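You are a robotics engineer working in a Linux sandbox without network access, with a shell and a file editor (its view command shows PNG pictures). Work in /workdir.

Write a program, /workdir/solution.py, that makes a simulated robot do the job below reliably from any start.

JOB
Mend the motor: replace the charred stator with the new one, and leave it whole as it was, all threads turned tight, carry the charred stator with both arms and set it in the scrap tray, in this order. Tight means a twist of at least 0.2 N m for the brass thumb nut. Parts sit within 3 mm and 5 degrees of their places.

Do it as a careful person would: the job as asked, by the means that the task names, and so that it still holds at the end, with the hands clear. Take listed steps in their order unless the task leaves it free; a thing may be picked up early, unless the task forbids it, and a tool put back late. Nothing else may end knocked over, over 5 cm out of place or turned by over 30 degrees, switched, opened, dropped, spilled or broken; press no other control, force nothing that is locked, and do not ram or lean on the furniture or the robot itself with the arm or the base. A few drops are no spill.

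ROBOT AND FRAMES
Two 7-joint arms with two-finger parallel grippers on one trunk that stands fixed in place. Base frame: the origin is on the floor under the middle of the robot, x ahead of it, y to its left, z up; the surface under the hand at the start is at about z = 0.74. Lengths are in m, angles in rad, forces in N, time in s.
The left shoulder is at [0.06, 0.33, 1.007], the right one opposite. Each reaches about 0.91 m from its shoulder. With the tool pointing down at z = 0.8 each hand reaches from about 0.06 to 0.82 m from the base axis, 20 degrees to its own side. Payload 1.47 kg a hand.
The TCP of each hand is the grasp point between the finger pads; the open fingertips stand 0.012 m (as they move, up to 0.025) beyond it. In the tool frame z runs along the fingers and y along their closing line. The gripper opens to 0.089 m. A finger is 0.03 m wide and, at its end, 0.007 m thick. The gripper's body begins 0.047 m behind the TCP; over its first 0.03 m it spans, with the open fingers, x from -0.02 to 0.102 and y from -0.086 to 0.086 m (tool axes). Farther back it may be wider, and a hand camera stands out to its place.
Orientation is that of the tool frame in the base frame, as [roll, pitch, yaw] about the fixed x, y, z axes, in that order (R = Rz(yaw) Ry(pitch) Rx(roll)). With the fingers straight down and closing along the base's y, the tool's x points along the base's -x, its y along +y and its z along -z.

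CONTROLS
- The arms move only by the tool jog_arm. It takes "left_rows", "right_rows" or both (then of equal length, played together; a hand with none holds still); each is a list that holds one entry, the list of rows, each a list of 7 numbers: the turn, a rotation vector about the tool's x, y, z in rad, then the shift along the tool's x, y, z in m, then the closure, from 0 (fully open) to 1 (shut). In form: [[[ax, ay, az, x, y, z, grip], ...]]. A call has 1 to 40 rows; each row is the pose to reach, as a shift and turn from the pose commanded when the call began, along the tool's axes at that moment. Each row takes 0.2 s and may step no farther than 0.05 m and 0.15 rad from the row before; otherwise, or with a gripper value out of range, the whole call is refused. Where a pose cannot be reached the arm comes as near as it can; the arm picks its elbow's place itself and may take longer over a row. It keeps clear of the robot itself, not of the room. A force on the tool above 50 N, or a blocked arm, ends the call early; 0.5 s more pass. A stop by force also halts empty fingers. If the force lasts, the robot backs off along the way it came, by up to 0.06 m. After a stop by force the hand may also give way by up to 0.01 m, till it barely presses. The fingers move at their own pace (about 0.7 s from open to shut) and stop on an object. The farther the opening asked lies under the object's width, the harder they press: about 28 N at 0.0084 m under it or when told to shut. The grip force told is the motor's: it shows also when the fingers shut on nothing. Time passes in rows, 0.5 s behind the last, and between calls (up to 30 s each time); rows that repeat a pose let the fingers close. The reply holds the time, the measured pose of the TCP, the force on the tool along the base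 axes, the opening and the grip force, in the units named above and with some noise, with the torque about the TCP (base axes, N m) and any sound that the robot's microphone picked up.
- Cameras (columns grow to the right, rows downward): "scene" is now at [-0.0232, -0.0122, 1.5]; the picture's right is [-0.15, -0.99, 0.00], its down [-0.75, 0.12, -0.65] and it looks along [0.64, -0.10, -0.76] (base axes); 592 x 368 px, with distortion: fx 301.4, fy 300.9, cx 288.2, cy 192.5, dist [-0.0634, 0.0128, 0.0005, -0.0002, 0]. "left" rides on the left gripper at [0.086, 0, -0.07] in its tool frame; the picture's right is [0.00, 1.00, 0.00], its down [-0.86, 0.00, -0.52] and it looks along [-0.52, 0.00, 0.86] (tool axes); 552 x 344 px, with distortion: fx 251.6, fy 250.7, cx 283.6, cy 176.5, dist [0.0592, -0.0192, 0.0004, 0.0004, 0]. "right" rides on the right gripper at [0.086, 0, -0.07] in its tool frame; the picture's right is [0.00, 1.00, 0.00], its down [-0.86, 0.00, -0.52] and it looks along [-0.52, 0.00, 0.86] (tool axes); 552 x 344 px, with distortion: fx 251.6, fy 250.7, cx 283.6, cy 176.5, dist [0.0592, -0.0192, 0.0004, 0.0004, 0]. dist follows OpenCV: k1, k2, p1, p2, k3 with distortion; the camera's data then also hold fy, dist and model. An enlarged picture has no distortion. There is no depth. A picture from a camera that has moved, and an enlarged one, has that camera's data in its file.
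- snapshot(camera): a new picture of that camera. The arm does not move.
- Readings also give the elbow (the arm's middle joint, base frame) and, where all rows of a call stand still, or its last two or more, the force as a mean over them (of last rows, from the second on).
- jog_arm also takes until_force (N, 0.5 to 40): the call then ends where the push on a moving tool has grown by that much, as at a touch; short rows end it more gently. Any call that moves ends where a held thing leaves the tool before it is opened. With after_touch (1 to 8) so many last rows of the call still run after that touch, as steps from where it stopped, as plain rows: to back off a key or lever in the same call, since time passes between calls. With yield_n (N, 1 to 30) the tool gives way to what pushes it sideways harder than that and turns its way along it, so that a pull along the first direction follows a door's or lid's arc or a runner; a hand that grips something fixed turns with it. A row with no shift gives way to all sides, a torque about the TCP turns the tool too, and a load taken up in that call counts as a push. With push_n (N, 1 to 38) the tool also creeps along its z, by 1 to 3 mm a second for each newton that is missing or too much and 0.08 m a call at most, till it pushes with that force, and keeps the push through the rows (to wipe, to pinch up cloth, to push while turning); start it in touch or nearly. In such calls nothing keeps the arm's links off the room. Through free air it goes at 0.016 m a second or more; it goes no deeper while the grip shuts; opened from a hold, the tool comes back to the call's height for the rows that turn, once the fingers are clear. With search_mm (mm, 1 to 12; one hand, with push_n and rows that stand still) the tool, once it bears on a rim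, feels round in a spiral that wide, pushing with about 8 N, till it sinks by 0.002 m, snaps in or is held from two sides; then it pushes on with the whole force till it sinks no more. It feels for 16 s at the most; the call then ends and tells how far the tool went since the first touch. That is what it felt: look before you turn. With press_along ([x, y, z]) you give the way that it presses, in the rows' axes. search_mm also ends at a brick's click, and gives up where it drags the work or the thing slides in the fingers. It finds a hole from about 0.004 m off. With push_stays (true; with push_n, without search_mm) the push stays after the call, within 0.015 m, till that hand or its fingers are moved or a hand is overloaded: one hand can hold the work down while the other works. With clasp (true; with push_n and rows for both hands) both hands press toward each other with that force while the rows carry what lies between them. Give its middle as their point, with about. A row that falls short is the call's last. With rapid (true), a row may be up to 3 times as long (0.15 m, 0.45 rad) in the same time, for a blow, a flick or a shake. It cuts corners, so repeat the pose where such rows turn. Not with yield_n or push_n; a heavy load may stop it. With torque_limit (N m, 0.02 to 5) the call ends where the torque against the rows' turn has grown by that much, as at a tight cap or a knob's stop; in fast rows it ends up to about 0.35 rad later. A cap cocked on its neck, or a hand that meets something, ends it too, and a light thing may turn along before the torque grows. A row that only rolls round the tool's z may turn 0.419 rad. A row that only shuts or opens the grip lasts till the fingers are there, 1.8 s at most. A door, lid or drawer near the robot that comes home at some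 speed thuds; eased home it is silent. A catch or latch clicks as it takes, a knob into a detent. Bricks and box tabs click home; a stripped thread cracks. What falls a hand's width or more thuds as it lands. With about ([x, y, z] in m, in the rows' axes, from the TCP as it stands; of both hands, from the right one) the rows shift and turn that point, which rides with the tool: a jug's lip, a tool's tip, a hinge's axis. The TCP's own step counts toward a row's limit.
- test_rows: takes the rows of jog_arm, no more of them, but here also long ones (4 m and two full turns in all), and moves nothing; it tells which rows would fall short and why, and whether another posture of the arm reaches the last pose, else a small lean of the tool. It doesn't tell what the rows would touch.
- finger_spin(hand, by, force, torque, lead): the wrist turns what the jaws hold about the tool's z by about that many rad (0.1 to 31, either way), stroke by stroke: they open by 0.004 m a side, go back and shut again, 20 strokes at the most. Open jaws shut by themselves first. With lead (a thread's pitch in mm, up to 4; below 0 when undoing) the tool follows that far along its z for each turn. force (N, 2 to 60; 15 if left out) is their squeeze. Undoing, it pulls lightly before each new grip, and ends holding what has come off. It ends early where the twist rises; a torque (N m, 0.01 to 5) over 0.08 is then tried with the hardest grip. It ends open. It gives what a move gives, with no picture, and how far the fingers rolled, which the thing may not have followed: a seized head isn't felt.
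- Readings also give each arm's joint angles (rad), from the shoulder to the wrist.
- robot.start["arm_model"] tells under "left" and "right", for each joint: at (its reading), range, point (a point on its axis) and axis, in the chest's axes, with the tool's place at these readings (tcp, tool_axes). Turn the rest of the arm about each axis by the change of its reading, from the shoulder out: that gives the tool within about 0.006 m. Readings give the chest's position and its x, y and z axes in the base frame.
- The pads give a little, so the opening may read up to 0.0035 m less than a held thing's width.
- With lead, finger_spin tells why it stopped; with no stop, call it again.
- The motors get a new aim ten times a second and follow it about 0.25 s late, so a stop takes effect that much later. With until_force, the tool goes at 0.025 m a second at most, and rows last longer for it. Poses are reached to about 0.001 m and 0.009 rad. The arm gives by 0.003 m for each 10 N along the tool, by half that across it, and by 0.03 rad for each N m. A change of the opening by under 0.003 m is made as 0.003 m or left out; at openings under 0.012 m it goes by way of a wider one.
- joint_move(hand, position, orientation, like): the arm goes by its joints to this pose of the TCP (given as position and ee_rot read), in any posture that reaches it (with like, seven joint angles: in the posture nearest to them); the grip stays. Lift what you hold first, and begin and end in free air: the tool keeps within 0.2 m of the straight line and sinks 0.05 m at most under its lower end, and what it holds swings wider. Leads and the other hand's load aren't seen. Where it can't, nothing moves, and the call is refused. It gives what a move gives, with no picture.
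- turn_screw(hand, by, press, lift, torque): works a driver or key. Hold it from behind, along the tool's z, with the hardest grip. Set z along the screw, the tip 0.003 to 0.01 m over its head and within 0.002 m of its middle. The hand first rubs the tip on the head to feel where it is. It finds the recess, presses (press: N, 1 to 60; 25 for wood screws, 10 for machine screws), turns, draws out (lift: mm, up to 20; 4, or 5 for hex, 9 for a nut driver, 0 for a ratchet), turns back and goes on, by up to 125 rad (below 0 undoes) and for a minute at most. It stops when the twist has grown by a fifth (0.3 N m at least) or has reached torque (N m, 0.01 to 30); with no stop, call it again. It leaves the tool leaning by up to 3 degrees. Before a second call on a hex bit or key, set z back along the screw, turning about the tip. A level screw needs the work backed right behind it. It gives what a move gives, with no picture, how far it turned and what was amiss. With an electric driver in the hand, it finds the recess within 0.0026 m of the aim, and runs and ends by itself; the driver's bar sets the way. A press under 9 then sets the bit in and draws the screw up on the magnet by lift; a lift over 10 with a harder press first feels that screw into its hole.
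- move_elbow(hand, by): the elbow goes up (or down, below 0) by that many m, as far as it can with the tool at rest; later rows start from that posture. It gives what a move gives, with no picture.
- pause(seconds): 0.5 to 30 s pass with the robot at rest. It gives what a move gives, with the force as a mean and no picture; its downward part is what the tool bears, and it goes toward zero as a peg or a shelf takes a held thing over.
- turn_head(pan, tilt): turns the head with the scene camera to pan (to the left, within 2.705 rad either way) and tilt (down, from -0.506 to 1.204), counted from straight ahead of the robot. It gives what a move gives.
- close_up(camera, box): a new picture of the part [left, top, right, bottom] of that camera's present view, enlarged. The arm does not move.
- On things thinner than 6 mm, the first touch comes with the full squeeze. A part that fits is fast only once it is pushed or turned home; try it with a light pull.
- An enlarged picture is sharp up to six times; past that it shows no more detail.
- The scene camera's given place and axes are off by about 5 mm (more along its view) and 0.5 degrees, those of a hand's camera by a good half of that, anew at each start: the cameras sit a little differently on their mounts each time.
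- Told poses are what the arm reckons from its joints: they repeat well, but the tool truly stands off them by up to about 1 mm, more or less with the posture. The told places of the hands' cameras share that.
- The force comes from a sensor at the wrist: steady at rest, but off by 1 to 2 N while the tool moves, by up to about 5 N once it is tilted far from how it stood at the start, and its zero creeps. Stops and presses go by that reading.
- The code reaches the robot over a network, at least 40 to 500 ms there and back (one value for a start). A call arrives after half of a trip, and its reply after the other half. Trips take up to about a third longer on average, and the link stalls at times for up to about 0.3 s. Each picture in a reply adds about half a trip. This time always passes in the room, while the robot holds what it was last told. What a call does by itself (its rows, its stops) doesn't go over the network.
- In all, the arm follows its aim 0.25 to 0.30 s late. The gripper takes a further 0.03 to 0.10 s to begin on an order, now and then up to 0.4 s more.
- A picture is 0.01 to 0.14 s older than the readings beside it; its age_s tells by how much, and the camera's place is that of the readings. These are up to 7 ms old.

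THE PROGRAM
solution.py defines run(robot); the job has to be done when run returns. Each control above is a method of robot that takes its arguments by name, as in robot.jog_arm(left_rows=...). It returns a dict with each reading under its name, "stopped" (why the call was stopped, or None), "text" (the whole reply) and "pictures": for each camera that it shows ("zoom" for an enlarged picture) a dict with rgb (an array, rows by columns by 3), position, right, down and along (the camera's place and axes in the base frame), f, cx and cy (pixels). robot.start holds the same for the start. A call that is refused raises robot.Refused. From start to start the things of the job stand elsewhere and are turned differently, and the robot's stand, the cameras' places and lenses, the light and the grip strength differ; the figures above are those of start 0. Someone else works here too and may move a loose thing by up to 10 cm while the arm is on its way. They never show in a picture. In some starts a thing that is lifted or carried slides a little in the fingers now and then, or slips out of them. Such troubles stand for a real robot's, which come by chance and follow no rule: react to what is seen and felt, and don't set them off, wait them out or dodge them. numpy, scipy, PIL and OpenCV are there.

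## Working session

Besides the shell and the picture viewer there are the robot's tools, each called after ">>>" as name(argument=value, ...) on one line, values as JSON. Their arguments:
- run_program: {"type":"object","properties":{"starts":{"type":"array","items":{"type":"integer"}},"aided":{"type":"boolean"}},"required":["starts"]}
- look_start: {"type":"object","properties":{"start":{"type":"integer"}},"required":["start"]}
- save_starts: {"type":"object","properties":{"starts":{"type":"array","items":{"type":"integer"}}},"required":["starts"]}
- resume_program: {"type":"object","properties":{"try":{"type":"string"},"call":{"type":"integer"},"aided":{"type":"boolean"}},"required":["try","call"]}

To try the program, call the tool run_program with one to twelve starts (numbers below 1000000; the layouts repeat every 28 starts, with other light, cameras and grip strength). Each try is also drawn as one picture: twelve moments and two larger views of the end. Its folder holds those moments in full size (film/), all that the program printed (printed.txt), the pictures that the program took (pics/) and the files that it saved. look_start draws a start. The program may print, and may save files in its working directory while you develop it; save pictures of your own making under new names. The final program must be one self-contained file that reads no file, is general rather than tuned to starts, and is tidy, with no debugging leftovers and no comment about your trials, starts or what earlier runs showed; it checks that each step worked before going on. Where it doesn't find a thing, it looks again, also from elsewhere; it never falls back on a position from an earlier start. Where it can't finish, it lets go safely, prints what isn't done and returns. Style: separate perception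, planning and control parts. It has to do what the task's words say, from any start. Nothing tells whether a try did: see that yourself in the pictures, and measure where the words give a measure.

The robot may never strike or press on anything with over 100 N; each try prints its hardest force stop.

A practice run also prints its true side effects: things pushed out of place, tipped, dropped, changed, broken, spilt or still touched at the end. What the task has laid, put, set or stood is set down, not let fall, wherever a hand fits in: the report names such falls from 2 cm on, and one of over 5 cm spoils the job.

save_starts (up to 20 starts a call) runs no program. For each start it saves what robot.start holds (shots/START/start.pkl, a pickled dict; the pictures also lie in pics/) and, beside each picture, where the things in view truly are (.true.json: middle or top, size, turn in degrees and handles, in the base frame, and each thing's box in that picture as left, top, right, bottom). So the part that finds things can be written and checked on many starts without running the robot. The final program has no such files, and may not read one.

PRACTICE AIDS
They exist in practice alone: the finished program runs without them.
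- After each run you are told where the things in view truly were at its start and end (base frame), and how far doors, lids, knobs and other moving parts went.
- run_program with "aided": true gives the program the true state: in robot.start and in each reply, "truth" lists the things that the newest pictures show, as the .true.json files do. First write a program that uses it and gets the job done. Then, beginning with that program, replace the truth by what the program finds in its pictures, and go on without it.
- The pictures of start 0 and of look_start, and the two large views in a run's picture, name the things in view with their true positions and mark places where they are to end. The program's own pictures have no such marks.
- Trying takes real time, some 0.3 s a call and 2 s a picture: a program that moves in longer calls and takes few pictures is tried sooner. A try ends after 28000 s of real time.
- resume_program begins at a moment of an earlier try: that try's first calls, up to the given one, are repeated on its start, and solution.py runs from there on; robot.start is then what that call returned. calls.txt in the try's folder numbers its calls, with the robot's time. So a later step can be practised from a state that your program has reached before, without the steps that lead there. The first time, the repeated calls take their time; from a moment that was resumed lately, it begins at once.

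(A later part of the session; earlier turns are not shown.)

```bash
cd /workdir && cat src/10_see.py; cat dev/hooks.py; cat dev/rep.sh dev/lg.sh mk.sh
```

```text
# ------------------------------------------------------------------------------------------------
# Perception
# ------------------------------------------------------------------------------------------------

# Tones (log brightness, redness, yellowness) less those of the table's wood, and their spreads.
MAROON = (-0.43, 0.34, -0.165), (0.35, 0.14, 0.10)
ZINC = (-0.22, -0.19, -0.25), (0.30, 0.08, 0.08)
WINDINGS = (-0.90, 0.00, -0.15), (0.50, 0.30, 0.25)
WOOD = (0.0, 0.0, 0.0), (0.35, 0.08, 0.08)

# Round things as level circles: radius, height above the thing's top, and whether the picture
# turns brighter (1), darker (-1) or either (0) outward across the circle.
SHAFT_END = ((0.0045, 0.0, 1), (0.0075, 0.0, 0))
NUT = ((0.0030, 0.0, 1), (HEAD_RADIUS, 0.0, 0))
UPTURNED_NUT = ((0.0033, 0.0, 1), (STEM_RADIUS, 0.0, 0), (HEAD_RADIUS, HEAD_HEIGHT - NUT_HEIGHT, 0))
STUD = ((0.0020, 0.0, 0), (0.0030, -0.001, 0))
HOLE = ((0.0040, 0.0, 0),)
BEARING = ((0.0083, 0.0, 1), (0.0168, 0.0, 0))
COVER = ((0.0085, 0.0, 0), (0.0225, -0.0035, 0), (MOTOR_RADIUS, FLANGE_Z - HUB_Z, 0))
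HOUSING = ((0.078, -0.001, 0), (0.085, 0.0, 0), (0.0945, 0.0, 0), (MOTOR_RADIUS, 0.0, 0))
STATOR = SHAFT_END + ((STATOR_RADIUS, -0.08, 0),)
MOTOR = SHAFT_END + ((MOTOR_RADIUS, FLANGE_Z - SHAFT_Z, 0),)
BLOCK = ((0.0100, 0.0, 1), (0.0432, 0.0, 0))
LEAST_SCORE = 0.45


class View:
    """A picture with its camera; mount corrects the told place (3) and axes (3) of the camera."""

    def __init__(self, picture, mount=np.zeros(6)):
        self.picture = picture
        told = np.array([picture["right"], picture["down"], picture["along"]], float).T
        self.position = np.array(picture["position"], float) + told @ mount[:3]
        self.axes = told @ Rotation.from_rotvec(mount[3:]).as_matrix()

    def project(self, points):
        local = (np.asarray(points) - self.position) @ self.axes
        depth = np.maximum(local[..., 2], 1e-3)
        x, y = np.clip(local[..., 0] / depth, -1.6, 1.6), np.clip(local[..., 1] / depth, -1.6, 1.6)
        k1, k2, p1, p2, k3 = self.picture.get("dist", (0, 0, 0, 0, 0))
        r2 = x * x + y * y
        k = 1 + r2 * (k1 + r2 * (k2 + r2 * k3))
        u = x * k + 2 * p1 * x * y + p2 * (r2 + 2 * x * x)
        v = y * k + p1 * (r2 + 2 * y * y) + 2 * p2 * x * y
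        f = self.picture["f"]
        return np.stack([f * u + self.picture["cx"],
                         self.picture.get("fy", f) * v + self.picture["cy"]], -1)

    def shows(self, points, margin=2):
        pixels = self.project(points)
        size = np.array(self.picture["rgb"].shape[1::-1])
        return np.all((pixels >= margin) & (pixels <= size - 1 - margin), -1)

    def colours(self, points):
        """The colours at a two-dimensional array of points."""
        pixels = self.project(points).astype(np.float32)
        rgb = np.asarray(self.picture["rgb"], np.float32)
        return np.maximum(cv2.remap(rgb, pixels, None, cv2.INTER_CUBIC, None, cv2.BORDER_REPLICATE), 0)

    def tones(self, points):
        logs = np.log(self.colours(points) + 4)
        return np.stack([logs.mean(-1), logs[..., 0] - logs[..., 1], logs[..., 1] - logs[..., 2]], -1)

    def pixel_size(self, point):
        return float((point - self.position) @ self.axes[:, 2]) / self.picture["f"]


def level_grid(centre, half, step):
    """A square of level points round the centre; its first index runs along x."""
    ticks = np.arange(-int(half / step), int(half / step) + 1) * step
    return centre + np.stack(np.broadcast_arrays(ticks[:, None], ticks[None, :], 0.0), -1)


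def mean_under(image, kernel):
    kernel = np.asarray(kernel, np.float32)
    return cv2.filter2D(image.astype(np.float32), -1, kernel / np.abs(kernel).sum(),
                        borderType=cv2.BORDER_CONSTANT)


def likeness(tones, wood, kind):
    return np.exp(-0.5 * (((tones - wood - kind[0]) / kind[1]) ** 2).sum(-1))


def peak(score):
    return np.unravel_index(np.argmax(score), score.shape)


def square_size(offsets, yaw):
    """Half the side of the square of this yaw on which each offset lies."""
    return np.maximum(np.abs(offsets @ unit(yaw)), np.abs(offsets @ unit(yaw + np.pi / 2)))


class Survey:
    """The table as the head sees it, good to a few centimetres."""

    STEP = 0.004

    def __init__(self, view):
        self.view = view
        self.grid = level_grid(np.array([0.65, -0.05, TABLE_Z]), 0.8, self.STEP)
        self.shown = view.shows(self.grid) & (np.abs(self.grid[..., 0] - 0.68) < 0.36)
        self.tones = view.tones(self.grid)
        tones = self.tones[self.shown & (np.abs(self.grid[..., 1]) < 0.5)]
        tones = tones[tones[:, 2] > np.median(tones[:, 2])]
        self.wood = np.median(tones[tones[:, 0] > np.median(tones[:, 0])], 0)
        self.bare = likeness(self.tones, self.wood, WOOD) * self.shown
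        self.around = level_grid(np.zeros(3), 0.2, self.STEP)

    def _layer(self, z, kind):
        return likeness(self.view.tones(self.grid + (z - TABLE_Z) * UP), self.wood, kind) * self.shown

    def _disc(self, z, kind, radius, allowed=True):
        """The best disc of this kind that has bare wood before and beside it."""
        distance = np.linalg.norm(self.around, axis=-1)
        before = (np.abs(distance - radius - 0.03) < 0.015) & (self.around[..., 0] < 0)
        score = (mean_under(self._layer(z, kind), distance < radius)
                 * np.sqrt(np.maximum(mean_under(self.bare, before), 0)) * allowed)
        best = peak(score)
        return self.grid[best].copy() if score[best] > 0.25 else None

    def motor(self):
        return self._disc(0.80, MAROON, MOTOR_RADIUS)

    def stator(self, others):
        """The stator that stands free, apart from the other things."""
        allowed = np.all([apart(self.grid, other) > 0.14 for other in others], 0)
        return self._disc(0.79, WINDINGS, STATOR_RADIUS, allowed)

    def tray(self):
        zinc = self._layer(0.76, ZINC)
        found = []
        for yaw in np.radians(np.arange(-45, 45, 5)):
            size = square_size(self.around, yaw)
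            corners = (size < TRAY_HALF) & (np.linalg.norm(self.around, axis=-1) > TRAY_HALF)
            score = (mean_under(zinc, size < TRAY_HALF) * mean_under(zinc, corners)
                     * mean_under(self.bare, np.abs(size - TRAY_HALF - 0.02) < 0.01))
            found.append((score.max(), yaw, self.grid[peak(score)].copy()))
        score, yaw, middle = max(found, key=lambda f: f[0])
        return Tray(middle, yaw) if score > 0.05 else None

    def front_edge(self, motor):
        """How far the table reaches from the motor's middle toward the robot."""
        reach = np.arange(MOTOR_RADIUS + 0.04, 0.4, 0.002)
        across = np.linspace(-0.3, 0.3, 61)
        points = motor + np.stack(np.broadcast_arrays(-reach[:, None], across[None, :], 0.0), -1)
        brightness = np.percentile(self.view.tones(points)[..., 0], 70, axis=1)
        darker = np.flatnonzero(brightness < np.maximum.accumulate(brightness) - 0.16)
        return reach[darker[0] if len(darker) else -1]


def ring_scores(view, rings, grid, step):
    """For each point of a level grid, how well the rings round it lie on edges (up to 1)."""
    middle = grid[len(grid) // 2, len(grid) // 2]
    faint = 0.02 * step / view.pixel_size(middle)
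    total = 0.0
    for radius, rise, sign in rings:
        pad = int(radius / step) + 3
        plane = level_grid(middle + rise * UP, (len(grid) // 2 + pad + 0.5) * step, step)
        tones = cv2.GaussianBlur(view.tones(plane), (0, 0), 0.8) * view.shows(plane)[..., None]
        gx, gy = np.gradient(tones, axis=(0, 1)) * cv2.erode(view.shows(plane).astype(np.uint8), None)[..., None]
        offsets = level_grid(np.zeros(3), (pad + 0.5) * step, step)
        band = np.maximum(1 - np.abs(np.linalg.norm(offsets, axis=-1) - radius) / step, 0)
        angle = np.arctan2(offsets[..., 1], offsets[..., 0])
        if sign:
            size = sign * np.sqrt(gx[..., 0] ** 2 + gy[..., 0] ** 2 + 4 * faint ** 2)
            parts = (gx[..., 0] / size, np.cos(angle)), (gy[..., 0] / size, np.sin(angle))
        else:
            size = (gx ** 2 + gy ** 2).sum(-1) + faint ** 2
            parts = (((gx ** 2 - gy ** 2).sum(-1) / size, np.cos(2 * angle)),
                     (2 * (gx * gy).sum(-1) / size, np.sin(2 * angle)))
        for field, wave in parts:
            total = total + mean_under(field, band * wave)[pad:-pad, pad:-pad] * np.abs(band * wave).sum() / band.sum()
    return total / len(rings)


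def edge_offsets(view, points, normals, sign, width):
    """How far along each normal the nearest strong edge lies, and how strong it is."""
    ticks = np.linspace(-width, width, 25)
    samples = points[:, None] + ticks[None, :, None] * normals[:, None]
    slope = np.gradient(cv2.GaussianBlur(view.colours(samples), (7, 1), 1.5), axis=1)
    strength = np.maximum(sign * slope.mean(-1), 0) if sign else np.linalg.norm(slope, axis=-1) / 1.7
    best = np.argmax(strength * np.exp(-(ticks / width) ** 2), 1)
    top = strength[np.arange(len(points)), best]
    near = np.maximum(strength - 0.6 * top[:, None], 0) * (np.abs(np.arange(25) - best[:, None]) <= 5) + 1e-9
    return near @ ticks / near.sum(1), top / (top + 1.5) * view.shows(points, 4)


def robust_solve(matrix, values, weights, priors, scale):
    """Least squares that drops outliers; priors are the spreads of the unknowns about zero."""
    trust = weights
    for _ in range(6):
        normal = matrix.T @ (matrix * trust[:, None]) + np.diag((scale / np.asarray(priors)) ** 2)
        solution = np.linalg.solve(normal, matrix.T @ (values * trust))
        trust = weights / (1 + ((values - matrix @ solution) / scale) ** 2) ** 2
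    return solution


def fit_rings(view, rings, centre, z_spread=1e-5):
    """Move the centre till the rings lie on the picture's edges to a fraction of a pixel."""
    centre = np.array(centre, float)
    for _ in range(3):
        pixel, rows, values, weights = view.pixel_size(centre), [], [], []
        for index, (radius, rise, sign) in enumerate(rings):
            count = int(np.clip(2 * np.pi * radius / pixel, 36, 240))
            normals = np.array([unit(a) for a in np.arange(count) * 2 * np.pi / count])
            points = centre + rise * UP + radius * normals
            width = min(max(3 * pixel, 0.05 * min(radius, 0.012)), 0.7 * radius)
            offsets, strength = edge_offsets(view, points, normals, sign, width)
            rays = points - view.position
            rows.append(np.c_[normals[:, :2], -(rays * normals).sum(1) / rays[:, 2],
                              np.tile(np.eye(len(rings))[index], (count, 1))])
            values.append(offsets)
            weights.append(strength)
        centre += robust_solve(np.vstack(rows), np.concatenate(values), np.concatenate(weights),
                               [0.01, 0.01, z_spread] + [0.0002] * len(rings), 0.5 * pixel)[:3]
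    return centre


def find_rings(view, rings, guess, span, others=()):
    """The place of a round thing within span of the guess and apart from the others, or None."""
    if not view.shows(guess, -150):
        return None
    radii = [ring[0] for ring in rings]
    step = max(0.7 * view.pixel_size(guess), min(max(radii) / 30, 0.0004), min(radii) / 60)
    grid = level_grid(guess, span, step)
    scores = ring_scores(view, rings, grid, step)
    for other in others:
        scores[apart(grid, other) < 0.02] = 0
    best = peak(scores)
    return fit_rings(view, rings, grid[best]) if scores[best] > LEAST_SCORE else None


def find_triad(view, rings, centre):
    """The yaw of three round things on the stud circle about the centre."""
    step = 0.7 * view.pixel_size(centre)
    grid = level_grid(centre, STUD_CIRCLE + 0.004, step)
    slack = np.ones((2 * int(0.0012 / step) + 1,) * 2)
    scores = cv2.dilate(ring_scores(view, rings, grid, step).astype(np.float32), slack)
    yaws = np.arange(-THIRD / 2, THIRD / 2, 0.002)
    angles = yaws[:, None] + THIRD * np.arange(3)
    cells = np.rint(STUD_CIRCLE / step * np.array([np.cos(angles), np.sin(angles)])).astype(int)
    total = scores[tuple(cells + len(grid) // 2)].sum(1)
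    return yaws[np.argmax(np.convolve(np.tile(total, 3), np.ones(9), "same")[len(yaws):-len(yaws)])]


def triad_yaw(centre, guess, points):
    """The yaw that the points found on the stud circle give, or None if there are none."""
    errors = [wrap(direction(centre, point) - guess, THIRD) for point in points
              if point is not None and abs(apart(point, centre) - STUD_CIRCLE) < 0.0025]
    return guess + np.median(errors) if errors else None


def find_lying_nut(view, guess, span, others=()):
    """A nut that lies on its side, by the T of its brass outline, or None."""
    step = max(view.pixel_size(guess), 0.0004)
    grid = level_grid(at_height(guess, TABLE_Z + HEAD_RADIUS), span + 0.025, step)
    around = level_grid(np.zeros(3), 0.025, step)
    tones, shown = view.tones(grid), view.shows(grid)
    hue = tones[..., 2] - tones[..., 1]
    brass = np.clip((hue - np.median(hue[shown]) - 0.03) / 0.12, 0, 1) * shown
    allowed = np.all([apart(grid, guess) < span] + [apart(grid, other) > 0.02 for other in others], 0)

    def match(inside):
        beside = cv2.dilate(inside.astype(np.uint8), np.ones((2 * int(0.004 / step) + 1,) * 2)) > inside
        score = (mean_under(brass, inside) - mean_under(brass, beside)) * allowed
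        return score.max(), grid[peak(score)]

    found = []
    for yaw in np.arange(0, 2 * np.pi, 0.06):
        along, across = around @ unit(yaw), np.abs(around @ unit(yaw + np.pi / 2))
        radius = np.where(along > NUT_HEIGHT / 2 - HEAD_HEIGHT, HEAD_RADIUS, STEM_RADIUS)
        found.append((*match((np.abs(along) < NUT_HEIGHT / 2) & (across < radius)), yaw))
    score, middle, yaw = max(found, key=lambda f: f[0])
    as_disc, _ = match(np.linalg.norm(around, axis=-1) < HEAD_RADIUS)
    return Nut(middle, unit(yaw)) if score > max(as_disc, 0.35) else None


def find_tray(view, guess, span, turn):
    """The tray by the line between its grey rim and the warm wood round it, or None."""
    step, middle = 0.003, at_height(guess.middle, TRAY_RIM_Z)
    grid, around = level_grid(middle, span + 0.18, step), level_grid(np.zeros(3), 0.18, step)
    warmth, shown = view.tones(grid)[..., 1:].sum(-1), view.shows(grid)
    warmth = np.clip(warmth, *np.percentile(warmth[shown], [10, 70]))
    warmth = (warmth - (warmth.min() + warmth.max()) / 2) * shown
    found = []
    for yaw in guess.yaw + np.arange(-turn, turn, 0.03):
        beyond = square_size(around, yaw) - TRAY_HALF
        score = mean_under(warmth, np.sign(beyond) * (np.abs(beyond) < 0.012)) * (apart(grid, middle) < span)
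        found.append((score.max(), yaw, grid[peak(score)]))
    score, yaw, middle = max(found, key=lambda f: f[0])
    if score < 0.06:
        return None
    for width in (0.007, 0.005, 0.004):
        normals = np.repeat([unit(yaw + k * np.pi / 2) for k in range(4)], 40, 0)
        along = np.tile(np.linspace(-0.085, 0.085, 40), 4)
        points = middle + TRAY_HALF * normals + along[:, None] * np.cross(UP, normals)
        offsets, strength = edge_offsets(view, points, normals, 0, width)
        *shift, twist, _ = robust_solve(np.c_[normals[:, :2], -along, np.ones(len(along))], offsets,
                                        strength, [0.01, 0.01, 0.1, 0.003], 0.0015)
        middle, yaw = middle + [*shift, 0], yaw + twist
    return Tray(at_height(middle, TABLE_Z), wrap(yaw, np.pi / 2))


def crossing(rays):
    """The point nearest to rays, each given by two points."""
    matrix, values = np.zeros((3, 3)), np.zeros(3)
    for origin, through in rays:
        way = (through - origin) / np.linalg.norm(through - origin)
        across = np.eye(3) - np.outer(way, way)
        matrix, values = matrix + across, values + across @ origin
    return np.linalg.solve(matrix, values)


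def fit_mount(pictures, shaft, yaw):
    """How a hand camera sits on its mount, from pictures of the shut motor at several rolls.

    Gives the mount, the motor's middle and its yaw, or None if too few marks were seen.
    """
    def marks(centre, turn, play=np.zeros(3)):
        return [at_height(centre + play, SHAFT_Z)] + triad(centre, turn, NUT_Z)

    seen = []
    for picture in pictures:
        view = View(picture)
        for index, mark in enumerate(marks(shaft, yaw)):
            found = find_rings(view, NUT if index else SHAFT_END, mark, 0.012)
            if found is not None:
                seen.append((picture, index, view.project(found)))

    def misses(x):
        points = marks(shaft + [*x[6:8], 0], yaw + x[8], np.r_[x[9:], 0])
        pixels = [View(picture, x[:6]).project(points[index]) - pixel for picture, index, pixel in seen]
        return np.r_[x / ([0.003] * 3 + [0.006] * 3 + [0.05, 0.05, 0.5, 0.0003, 0.0003]), np.ravel(pixels) / 0.3]

    rough = least_squares(misses, np.zeros(11), x_scale=0.001, loss="soft_l1")
    fit = least_squares(misses, rough.x, x_scale=0.001, loss="cauchy", f_scale=2.0)
    if np.sum(np.linalg.norm(fit.fun[11:].reshape(-1, 2), axis=1) < 2.5) < 8:
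        return None
    return fit.x[:6], shaft + [*fit.x[6:8], 0], yaw + fit.x[8]

# ---- development hooks (not part of the final program) ----
import time, traceback, sys, pickle
class _Log:
    f=None; n=0; job=None; truth={}; last={}
def _v(v,k=1000,d=1): return ' '.join(f'{x*k:.{d}f}' for x in np.ravel(v))
def log(*a):
    if _Log.f is None: _Log.f=open('log.txt','w')
    t=_Log.job.rig.reply.get('t',0) if _Log.job else 0
    print(f'[{_Log.n} t{t:.0f}]',*a,file=_Log.f,flush=True)
def _J(): return ' / '.join(_v(a.read('joint angles'),1,1) for a in _Log.job.rig.arms.values()) if _Log.job else ''
class _Robot:
    def __init__(s,r): s._r=r; s.start=r.start; s.Refused=r.Refused
    def __getattr__(s,name):
        fn=getattr(s._r,name)
        def call(**kw):
            out=fn(**kw); _Log.n+=1
            if out.get('truth'):
                if out.get('pictures'): _Log.truth=out['truth']
                h=_Log.job.hold if _Log.job else None
                for t in out['truth']:
                    c=t.get('centre')
                    if c is None: continue
                    L=_Log.last.setdefault(t['name'],[]); c=np.array(c)
                    if h is not None and apart(h.top,c)<(0.13 if 'tray' in t['name'] else 0.02) and not t.get('tilt',0)>8: L.append(c); continue
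                    if len(L)>=(3 if 'nut' in t['name'] else 2 if 'block' in t['name'] else 1) and min(np.linalg.norm(o-c) for o in L)>0.006:
                        log('JUMP',name,t['name'][:16],_v(min(L,key=lambda o:np.linalg.norm(o-c)),1000,0),'->',_v(c,1000,0),'tilt',t.get('tilt')); L.append(c)
                    elif not L or min(np.linalg.norm(o-c) for o in L)>0.006: L.append(c)
            if out.get('sound'): log('SOUND',out['sound'])
            if out.get('stopped') and 'asked' not in out['stopped']: log('STOP',out['stopped'])
            odd=[l for l in out.get('text','').split('\n') if 'short' in l or 'out of reach' in l]
            if odd and name=='jog_arm': log('SHORT',[l[:6]+l[l.find(': row'):][:110] for l in odd],' / '.join(_v(out[h+'_joint angles'],1,1) for h in SIDE))
            if name in ('move_elbow','joint_move'): log(name,kw['hand'][0],_v(out[kw['hand']+'_joint angles'],1,1),'at',_v(out[kw['hand']+'_position'],1000,0),f"dt {out['t']-_Log.job.rig.reply['t']:.1f}")
            return out
        return call
def _near(p):
    T=[t for t in _Log.truth if 'centre' in t or 'top' in t]
    if not T or p is None: return ''
    t=min(T,key=lambda t:apart(t.get('centre',t.get('top')),p)); c=t.get('centre',t.get('top'))
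    return f"~{t['name'][:9]} d {_v((np.array(p)-c)[:2])} z{c[2]} yaw {t.get('yaw')} tilt {t.get('tilt')}"
def _state(h):
    return f'top {_v(h.top)} h {h.heading:.2f} F {_v(h.force,1)} '+' '.join(f"{a.hand[0]}: e {_v(a.position-a.aim.position)} F {_v(a.force,1)} w {a.read('gripper_width')*1000:.1f} g {a.read('grip_force'):.0f}" for a in h.pinches)
def _wrap(cls,name,after):
    fn=getattr(cls,name)
    def w(self,*a,**k):
        try: out=fn(self,*a,**k)
        except Trouble as e:
            log(name,'RAISED',repr(e),_state(self) if cls is Hold else ''); raise
        msg=after(self,out,*a,**k)
        if msg: log(name,msg)
        return out
    setattr(cls,name,w)
_KN={v:k for k,v in list(globals().items()) if isinstance(v,tuple) and k in 'SHAFT_END UPTURNED_NUT NUT STUD HOLE BEARING COVER HOUSING STATOR MOTOR BLOCK'.split()}
_rs=ring_scores; _SC=[]
def ring_scores(view,rings,grid,step):
    s=_rs(view,rings,grid,step); _SC.append(f'{_KN.get(rings,"?")[:3].lower()}{s.max():.2f}'); return s
def _sc():
    s=' '.join(_SC[-8:]); _SC.clear(); return s
_wrap(Job,'stereo',lambda s,o,arm,rings,guess,span:f"{arm.hand[0]} {_KN.get(rings)} {'None' if o is None else _v(o)+' off '+_v(o-guess)} {_near(o)} | {_sc()}")
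_wrap(Job,'find_tray',lambda s,o:f'{_v(o.middle)} {np.degrees(o.yaw):.1f} {_near(o.middle)}')
_wrap(Job,'true_camera',lambda s,o,hand,**k:f'{hand} mount {_v(s.rig.arms[hand].mount)} motor {_v(s.bench.motor)} yaw {s.bench.yaw:.4f} depth {s.bench.depth:.3f} {_near(s.bench.motor)} | {_sc()}')
_wrap(Hold,'take',lambda s,o:_state(s)+' tare '+_v(s.tare,1)+' lean '+_v([p.lean for p in s.pinches.values()],1,2)+' J '+' / '.join(_v(a.read('joint angles'),1,1) for a in s.pinches))
_wrap(Hold,'lower',lambda s,o,z,*a,**k:f'{z*1000:.1f} {o} '+_state(s))
for _n in ('lift','carry','weigh','twist','comes_free'): _wrap(Hold,_n,lambda s,o,*a,**k:f"{'' if o is None else np.round(float(o),3)} "+_state(s))
_wrap(Hold,'stroke',lambda s,o,*a,**k:s.shut and _state(s)+' M '+_v(next(iter(s.pinches)).read('moment')[2],1,2))
_ty=triad_yaw
def triad_yaw(centre,guess,points):
    o=_ty(centre,guess,points); log('triad',_v(centre),f'{guess:.4f}',o,[None if p is None else f'{wrap(direction(centre,p)-guess,THIRD):.4f} r{apart(p,centre)*1000:.1f}' for p in points],_sc()); return o
_init=Job.__init__; _steps=Job.steps
def _i(self,robot): _init(self,robot); _Log.job=self
Job.__init__=_i
def _s(self):
    def mk(n,f):
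        def g():
            log('=====',n)
            f()
            if self.bench: pickle.dump((_Log.n,{k:(v.middle,v.yaw) if isinstance(v,Tray) else v for k,v in vars(self.bench).items()},{h:a.mount for h,a in self.rig.arms.items()},self.tray_shift,self.block),open(f'state_{_Log.n}.pkl','wb'))
        return n,g
    S=_steps(self)
    return [mk(*x) for x in (globals()['ONLY'](self,S) if 'ONLY' in globals() else S)]
Job.steps=_s
_run=run
def run(robot):
    try: _run(_Robot(robot))
    except Exception as e: log(traceback.format_exc()); print('EXC',repr(e)[:100])
    log('END')
#!/bin/bash
# rep.sh RUN [pattern]: the odd events of each start, in short
for d in /workdir/runs/$1_start*; do echo "--- ${d##*_}: twists $(grep -E '\] twist' $d/log.txt | awk '{printf "%s ",$4}')"
grep -E "${2:-JUMP|RAISED|STOP|SOUND|SHORT|Traceback}" $d/log.txt | sed -e 's/ top .*//' | cut -c1-120 | head -${3:-8}; done
#!/bin/bash
# lg.sh run_dir from to [width]
sed -n "/$2/,/$3/p" runs/$1/log.txt | sed -e 's/ tilt 0//; s/ tilt None//; s/ tare.*lean/ lean/; s/ J .*//; s/ top / /; s/\([lr]\): e \([^F]*\)F [^w]*w/\1:e \2w/g' | cut -c1-${4:-130}
#!/bin/bash
cd /workdir; if [ "$1" = final ]; then cat src/*.py > solution.py; else cat src/*.py dev/hooks.py "$@" > solution.py; fi; python3 -m py_compile solution.py && python3 -m pyflakes solution.py 2>/dev/null | head; wc -l solution.py
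```

```bash
cd /workdir && sed -n '/put things back/,$p' runs/030_start9/log.txt | cut -c1-260; echo; sed -n '/put things back/,$p' runs/030_start4/log.txt | cut -c1-220 | head -20; tail -20 runs/030_start9/printed.txt; ls runs/030_start9 | head -30
```

```text
[840 t1813] ===== put things back
[843 t1823] move_elbow r 0.8 -0.0 -0.7 2.0 -0.0 1.2 0.0 at 529 -330 996 dt 1.2
[844 t1823] joint_move r 0.4 -0.0 -0.4 2.0 -0.0 1.2 0.0 at 530 -330 1000 dt 3.2
[848 t1831] stereo r BLOCK 630.0 -314.1 769.2 off -0.8 0.2 -0.8 ~round sta d -0.0 -1.1 z0.755 yaw -77.0 tilt 0 | blo0.73 blo0.70
[850 t1838] lower 778.0 False top 630.0 -314.1 778.0 h 0.03 F 2.0 -0.9 -0.4 r: e 0.3 0.2 0.4 F 2.0 -0.9 -0.4 w 44.9 g 0
[851 t1841] lower 762.0 True top 630.0 -314.1 770.0 h 0.03 F 2.0 -0.9 0.3 r: e 0.6 0.2 0.0 F 2.0 -0.9 0.3 w 44.9 g 0
[855 t1852] stereo r BLOCK None  | blo0.05
[861 t1860] stereo r BLOCK 631.7 -314.7 770.0 off -0.0 -0.4 0.0 ~round sta d -0.3 -0.7 z0.755 yaw -77.0 tilt 0 | blo0.79 blo0.72 blo0.69
[865 t1865] stereo r BLOCK 631.7 -314.7 770.5 off -0.0 0.0 0.5 ~round sta d -0.3 -0.7 z0.755 yaw -77.0 tilt 0 | blo0.73 blo0.71
[867 t1872] lower 778.0 False top 631.7 -314.7 778.0 h 0.03 F 1.9 -0.8 -0.4 r: e 0.3 0.1 -0.2 F 1.9 -0.8 -0.4 w 44.9 g 0
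[868 t1876] lower 762.0 True top 631.7 -314.7 770.1 h 0.03 F 2.1 -0.5 0.1 r: e 0.4 -0.0 -0.0 F 2.1 -0.5 0.1 w 44.9 g 0
[872 t1886] stereo r BLOCK None  | blo0.05
[878 t1894] stereo r BLOCK 632.8 -316.0 771.2 off -0.1 -0.4 1.2 ~round sta d -0.2 -1.0 z0.755 yaw -77.0 tilt 0 | blo0.81 blo0.71 blo0.67
[882 t1899] stereo r BLOCK 632.8 -315.9 771.6 off 0.0 0.1 0.4 ~round sta d -0.2 -0.9 z0.755 yaw -77.0 tilt 0 | blo0.78 blo0.78
[887 t1910] lower 778.0 False top 632.8 -315.9 778.0 h 0.02 F 1.7 -0.9 -0.8 r: e -0.1 -0.4 -0.4 F 1.7 -0.9 -0.8 w 44.9 g 0
[888 t1913] lower 762.0 True top 632.8 -315.9 770.3 h 0.02 F 1.6 -0.8 0.0 r: e 0.5 -0.1 -0.0 F 1.6 -0.8 0.0 w 44.9 g 0
[892 t1924] stereo r BLOCK None  | blo0.04
[898 t1932] stereo r BLOCK 634.4 -316.5 770.9 off -0.4 -0.1 0.9 ~round sta d -0.6 -0.5 z0.755 yaw -77.0 tilt 0 | blo0.82 blo0.71 blo0.67
[902 t1937] stereo r BLOCK 634.6 -316.6 771.1 off 0.3 -0.1 0.2 ~round sta d -0.4 -0.6 z0.755 yaw -77.0 tilt 0 | blo0.79 blo0.74
[906 t1947] lower 778.0 False top 634.6 -316.6 778.0 h 0.02 F 1.9 -0.6 -0.3 r: e -0.0 -0.0 -0.8 F 1.9 -0.6 -0.3 w 45.2 g 0
[907 t1950] lower 762.0 True top 634.6 -316.6 770.0 h 0.02 F 1.6 -1.0 0.1 r: e 0.5 -0.7 0.0 F 1.6 -1.0 0.1 w 45.2 g 0
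[911 t1961] stereo r BLOCK None  | blo0.05
[917 t1969] stereo r BLOCK 634.7 -316.7 771.1 off -0.1 -0.0 1.1 ~round sta d -0.3 -0.7 z0.755 yaw -77.0 tilt 0 | blo0.82 blo0.71 blo0.70
[918 t1974] END

[852 t1548] ===== put things back
[856 t1559] take top 529.7 302.7 775.0 h 1.75 F 0.2 0.1 0.0 l: e 0.6 -0.2 0.1 F -0.4 0.1 0.3 w 3.2 g 26 tare -0.6 0.1 0.3 lean 0.00 J -0.3 0.3 0.4 2.2 -0.2 0.6 2.0
[857 t1559] JUMP jog_arm charred stator 641 301 804 -> 706 313 804 tilt 0
[862 t1573] find_tray 701.8 334.6 740.0 10.5 ~scrap d -1.2 0.6 z0.744 yaw -80.0 tilt None
[865 t1581] move_elbow r 1.4 -0.1 -1.4 2.0 -0.1 1.2 0.1 at 529 -330 998 dt 1.4
[866 t1581] joint_move r 0.2 -0.0 -0.2 2.0 0.0 1.2 0.0 at 530 -330 1000 dt 3.8
[870 t1589] stereo r BLOCK 632.4 -311.6 770.6 off -1.2 -0.5 0.6 ~round sta d 0.4 0.4 z0.755 yaw -117.0 tilt 0 | blo0.67 blo0.66
[875 t1598] lower 778.0 False top 632.4 -311.6 778.0 h 0.03 F -0.3 -0.5 0.9 r: e 0.5 0.5 0.2 F -0.3 -0.5 0.9 w 44.8 g 0
[876 t1600] lower 762.0 True top 632.4 -311.6 771.4 h 0.03 F -0.8 -0.6 1.3 r: e 0.6 0.4 0.0 F -0.8 -0.6 1.3 w 44.8 g 0
[880 t1607] stereo r BLOCK None  | blo0.11
[886 t1613] stereo r BLOCK 632.8 -311.9 770.4 off -0.3 -0.4 0.4 ~round sta d -0.2 1.1 z0.755 yaw -117.0 tilt 0 | blo0.88 blo0.67 blo0.68
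[890 t1616] stereo r BLOCK 632.9 -311.9 770.7 off 0.1 -0.0 0.3 ~round sta d -0.1 1.1 z0.755 yaw -117.0 tilt 0 | blo0.71 blo0.72
[895 t1625] lower 778.0 False top 632.9 -311.9 778.0 h 0.03 F -0.5 -0.6 0.9 r: e -0.1 -0.3 -0.5 F -0.5 -0.6 0.9 w 45.2 g 0
[896 t1627] lower 762.0 True top 632.9 -311.9 771.3 h 0.03 F -0.9 -0.7 1.4 r: e 0.3 -0.2 0.0 F -0.9 -0.7 1.4 w 45.2 g 0
[900 t1635] stereo r BLOCK None  | blo0.11
[906 t1640] stereo r BLOCK 633.2 -311.9 769.8 off -0.1 -0.2 -0.2 ~round sta d 0.2 1.1 z0.755 yaw -117.0 tilt 0 | blo0.87 blo0.67 blo0.67
[910 t1643] stereo r BLOCK 633.1 -311.9 769.4 off -0.1 -0.0 -0.4 ~round sta d 0.1 1.1 z0.755 yaw -117.0 tilt 0 | blo0.64 blo0.65
[914 t1651] lower 778.0 False top 633.1 -311.9 778.0 h 0.03 F -0.5 -0.6 1.0 r: e -0.1 0.3 -0.4 F -0.5 -0.6 1.0 w 44.8 g 0
[915 t1654] lower 762.0 True top 633.1 -311.9 771.1 h 0.03 F -0.8 -0.6 1.5 r: e -0.1 0.4 -0.0 F -0.8 -0.6 1.5 w 44.8 g 0
[919 t1661] stereo r BLOCK None  | blo0.10
Could not put things back: the block does not slide back.
Not done: put things back.
calls.txt
film
film.png
log.txt
pics
printed.txt
solution.py
state_163.pkl
state_210.pkl
state_260.pkl
state_287.pkl
state_310.pkl
state_329.pkl
state_385.pkl
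state_414.pkl
state_460.pkl
state_48.pkl
state_616.pkl
state_714.pkl
state_804.pkl
state_840.pkl
```

```bash
cd /workdir && for s in 8 10 2 12; do echo "#### $s"; grep -nE "=====|JUMP|RAISED|STOP|SOUND|\] take|\] carry|\] lower" runs/030_start$s/log.txt | sed -n '/take off nut 1/,$p' | sed -e 's/ tare.*lean/ lean/; s/ J .*//; s/ top / /; s/ F [^w]*w/ w/' | cut -d: -f2- | cut -c1-125 | head -32; done
```

```text
#### 8
[61 t119] ===== take off nut 1
[75 t147] take 741.1 -30.5 825.0 h -0.54 w 24.8 g 28 lean 0.35
[161 t366] JUMP jog_arm brass thumb nut 611 46 811 -> 500 -24 794 tilt 0
[161 t370] carry  499.5 -24.5 813.0 h 0.61 w 23.6 g 28
[162 t373] lower 778.0 False 499.5 -24.5 778.0 h 0.61 w 23.6 g 28
[163 t375] lower 758.0 True 499.5 -24.5 774.0 h 0.61 w 23.6 g 28
[168 t382] ===== take off nut 2
[182 t414] take 611.6 46.0 825.0 h -2.87 w 24.0 g 28 lean 0.00
[214 t486] JUMP jog_arm brass thumb nut 611 46 811 -> 520 216 799 tilt 0
[214 t492] carry  519.5 215.5 813.0 h -0.24 w 24.8 g 28
[215 t494] lower 778.0 False 519.5 215.5 778.0 h -0.24 w 24.8 g 28
[216 t497] lower 758.0 True 519.5 215.5 768.3 h -0.24 w 24.8 g 29
[221 t505] ===== take off nut 3
[237 t538] take 608.4 -106.6 825.0 h -2.01 w 24.8 g 28 lean 0.00
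[269 t610] JUMP jog_arm brass thumb nut 500 -24 794 -> 499 -74 798 tilt 0
[269 t616] carry  499.5 -74.5 813.0 h 0.53 w 24.0 g 28
[270 t616] JUMP jog_arm brass thumb nut 500 -23 754 -> 549 -68 754 tilt 180
[270 t616] STOP stopped in row 1 (right hand): the held thing left the tool; the commanded pose is now the measured one
[270 t617] lower RAISED Slip('stopped in row 1 (right hand): the held thing left the tool') 499.1 -73.8 811.0 h 0.53 w 0.0 g 
[271 t620] ===== take off nut 3
[284 t641] take RAISED Slip("something is in the fingers' way") 547.3 -69.2 768.0 h 0.79 w 30.4 g 0
[285 t643] ===== take off nut 3
[298 t664] take RAISED Slip("something is in the fingers' way") 547.4 -69.2 768.0 h 0.79 w 30.4 g 0
[299 t667] ===== take off nut 3
[314 t690] take RAISED Slip("something is in the fingers' way") 547.3 -69.2 768.0 h 0.79 w 31.2 g 0
#### 10
[58 t102] ===== take off nut 1
[72 t127] take 791.8 -179.9 825.0 h -0.70 w 24.8 g 26 lean 0.35
[160 t325] JUMP jog_arm brass thumb nut 661 -104 811 -> 590 -64 799 tilt 1
[160 t328] carry  589.8 -64.1 813.0 h 0.47 w 24.8 g 26
[161 t331] lower 778.0 False 589.8 -64.1 778.0 h 0.47 w 24.8 g 26
[162 t334] lower 758.0 True 589.8 -64.1 768.3 h 0.47 w 24.8 g 26
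[167 t340] ===== take off nut 2
[181 t361] take 661.1 -104.5 825.0 h -2.04 w 24.8 g 26 lean 0.00
[213 t426] JUMP jog_arm brass thumb nut 661 -104 811 -> 650 -87 753 tilt 93
[213 t426] STOP stopped in row 5 (right hand): the held thing left the tool; the commanded pose is now the measured one
[213 t427] carry RAISED Slip('stopped in row 5 (right hand): the held thing left the tool') 648.9 -101.9 924.5 h 2.53 w 0.0 g
[214 t430] ===== take off nut 2
[229 t456] take RAISED Slip("something is in the fingers' way") 646.9 -84.2 758.5 h 2.16 w 34.4 g 0
[230 t458] ===== take off nut 2
[243 t483] take RAISED Slip("something is in the fingers' way") 647.0 -84.3 758.5 h 2.16 w 34.9 g 0
[244 t485] ===== take off nut 2
[260 t515] take 646.7 -84.3 758.5 h 2.16 w 25.2 g 26 lean 0.00
[261 t515] JUMP jog_arm brass thumb nut 590 -64 799 -> 541 -77 786 tilt 30
[261 t520] carry  539.8 -74.1 803.5 h 1.49 w 23.9 g 25
[262 t520] JUMP jog_arm brass thumb nut 541 -77 786 -> 540 -76 755 tilt 30
[262 t522] lower 768.5 True 539.8 -74.1 771.6 h 1.49 w 23.9 g 26
[263 t523] lower 571.6 True 539.8 -74.1 771.6 h 1.49 w 23.9 g 26
[264 t523] JUMP jog_arm brass thumb nut 540 -76 755 -> 545 -68 751 tilt 70
#### 2
[48 t72] ===== take off nut 1
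[62 t96] take 741.7 -129.3 825.0 h -0.61 w 24.7 g 28 lean 0.10
[150 t292] JUMP jog_arm brass thumb nut 611 -54 811 -> 530 6 798 tilt 1
[150 t296] carry  529.4 6.3 813.0 h 0.62 w 24.7 g 28
[151 t299] lower 778.0 False 529.4 6.3 778.0 h 0.62 w 24.7 g 28
[152 t301] lower 758.0 True 529.4 6.3 768.3 h 0.62 w 24.7 g 28
[157 t308] ===== take off nut 2
[166 t326] take 611.3 -53.9 825.0 h -1.93 w 24.7 g 28 lean 0.00
[198 t389] JUMP jog_arm brass thumb nut 530 6 798 -> 489 -24 798 tilt 0
[198 t395] carry  489.4 -23.7 813.0 h 0.62 w 23.9 g 27
[199 t397] lower 778.0 False 489.4 -23.7 778.0 h 0.62 w 23.9 g 27
[200 t400] lower 758.0 True 489.4 -23.7 768.9 h 0.62 w 23.9 g 28
[205 t407] ===== take off nut 3
[218 t428] take 609.2 -205.3 825.0 h -2.18 w 23.9 g 28 lean 0.00
[250 t493] JUMP jog_arm brass thumb nut 530 6 798 -> 540 -45 799 tilt 0
[250 t498] carry  539.4 -43.7 813.0 h 0.54 w 24.7 g 28
[251 t501] lower 778.0 False 539.4 -43.7 778.0 h 0.54 w 24.7 g 28
[252 t503] lower 758.0 True 539.4 -43.7 768.1 h 0.54 w 24.7 g 28
[257 t510] ===== take off the cover
[272 t536] take 653.4 -128.7 829.0 h -0.66 w 44.8 g 28 lean 0.30
[276 t542] JUMP jog_arm maroon cover 655 -129 822 -> 740 144 807 tilt 0
[276 t546] carry  737.6 144.4 825.0 h -0.27 w 44.8 g 28
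[277 t548] lower 790.0 False 737.6 144.4 790.0 h -0.27 w 44.8 g 28
[278 t551] lower 770.0 True 737.6 144.4 780.1 h -0.27 w 44.8 g 28
[283 t557] ===== take off the bearing
[296 t580] take 653.6 -130.0 810.0 h 0.32 w 34.6 g 27 lean 0.00
[299 t585] JUMP jog_arm ball bearing 654 -130 805 -> 499 -75 790 tilt 0
[299 t589] carry  498.6 -75.0 796.0 h 0.98 w 34.6 g 28
[300 t591] lower 761.0 False 498.6 -75.0 761.0 h 0.98 w 34.6 g 27
[301 t593] lower 741.0 True 498.6 -75.0 751.3 h 0.98 w 34.6 g 28
[306 t601] ===== take out the charred stator
[322 t631] take 653.5 -129.9 865.0 h 1.57 w 14.8 g 28 r: e 0.4 0.0 0.0 F 1.1 -0.4 -0.3 w 14.8 g 28 lean -0.79 -0.52
#### 12
[61 t105] ===== take off nut 1
[70 t123] take 692.5 20.9 825.0 h -1.30 w 24.8 g 26 lean 0.05
[162 t336] JUMP jog_arm brass thumb nut 561 96 811 -> 490 102 798 tilt 0
[162 t340] carry  490.5 100.8 813.0 h -0.64 w 23.9 g 26
[163 t342] lower 778.0 False 490.5 100.8 778.0 h -0.64 w 23.9 g 26
[164 t345] lower 758.0 True 490.5 100.8 769.3 h -0.64 w 23.9 g 26
[169 t353] ===== take off nut 2
[177 t370] take 561.1 96.4 825.0 h -2.83 w 23.7 g 26 lean 0.00
[209 t438] JUMP jog_arm brass thumb nut 490 102 798 -> 451 66 799 tilt 0
[209 t444] carry  450.5 65.8 813.0 h -0.59 w 24.8 g 25
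[210 t447] lower 778.0 False 450.5 65.8 778.0 h -0.59 w 24.8 g 26
[211 t450] lower 758.0 True 450.5 65.8 768.0 h -0.59 w 24.8 g 26
[216 t457] ===== take off nut 3
[229 t485] take 559.8 -56.2 825.0 h -1.90 w 24.8 g 26 lean 0.00
[261 t553] JUMP jog_arm brass thumb nut 451 66 799 -> 445 15 786 tilt 0
[261 t559] carry  445.5 15.8 813.0 h 0.73 w 23.7 g 26
[262 t562] lower 778.0 True 445.5 15.8 780.7 h 0.73 w 23.7 g 26
[263 t563] lower 580.7 True 445.5 15.8 780.7 h 0.73 w 23.7 g 26
```

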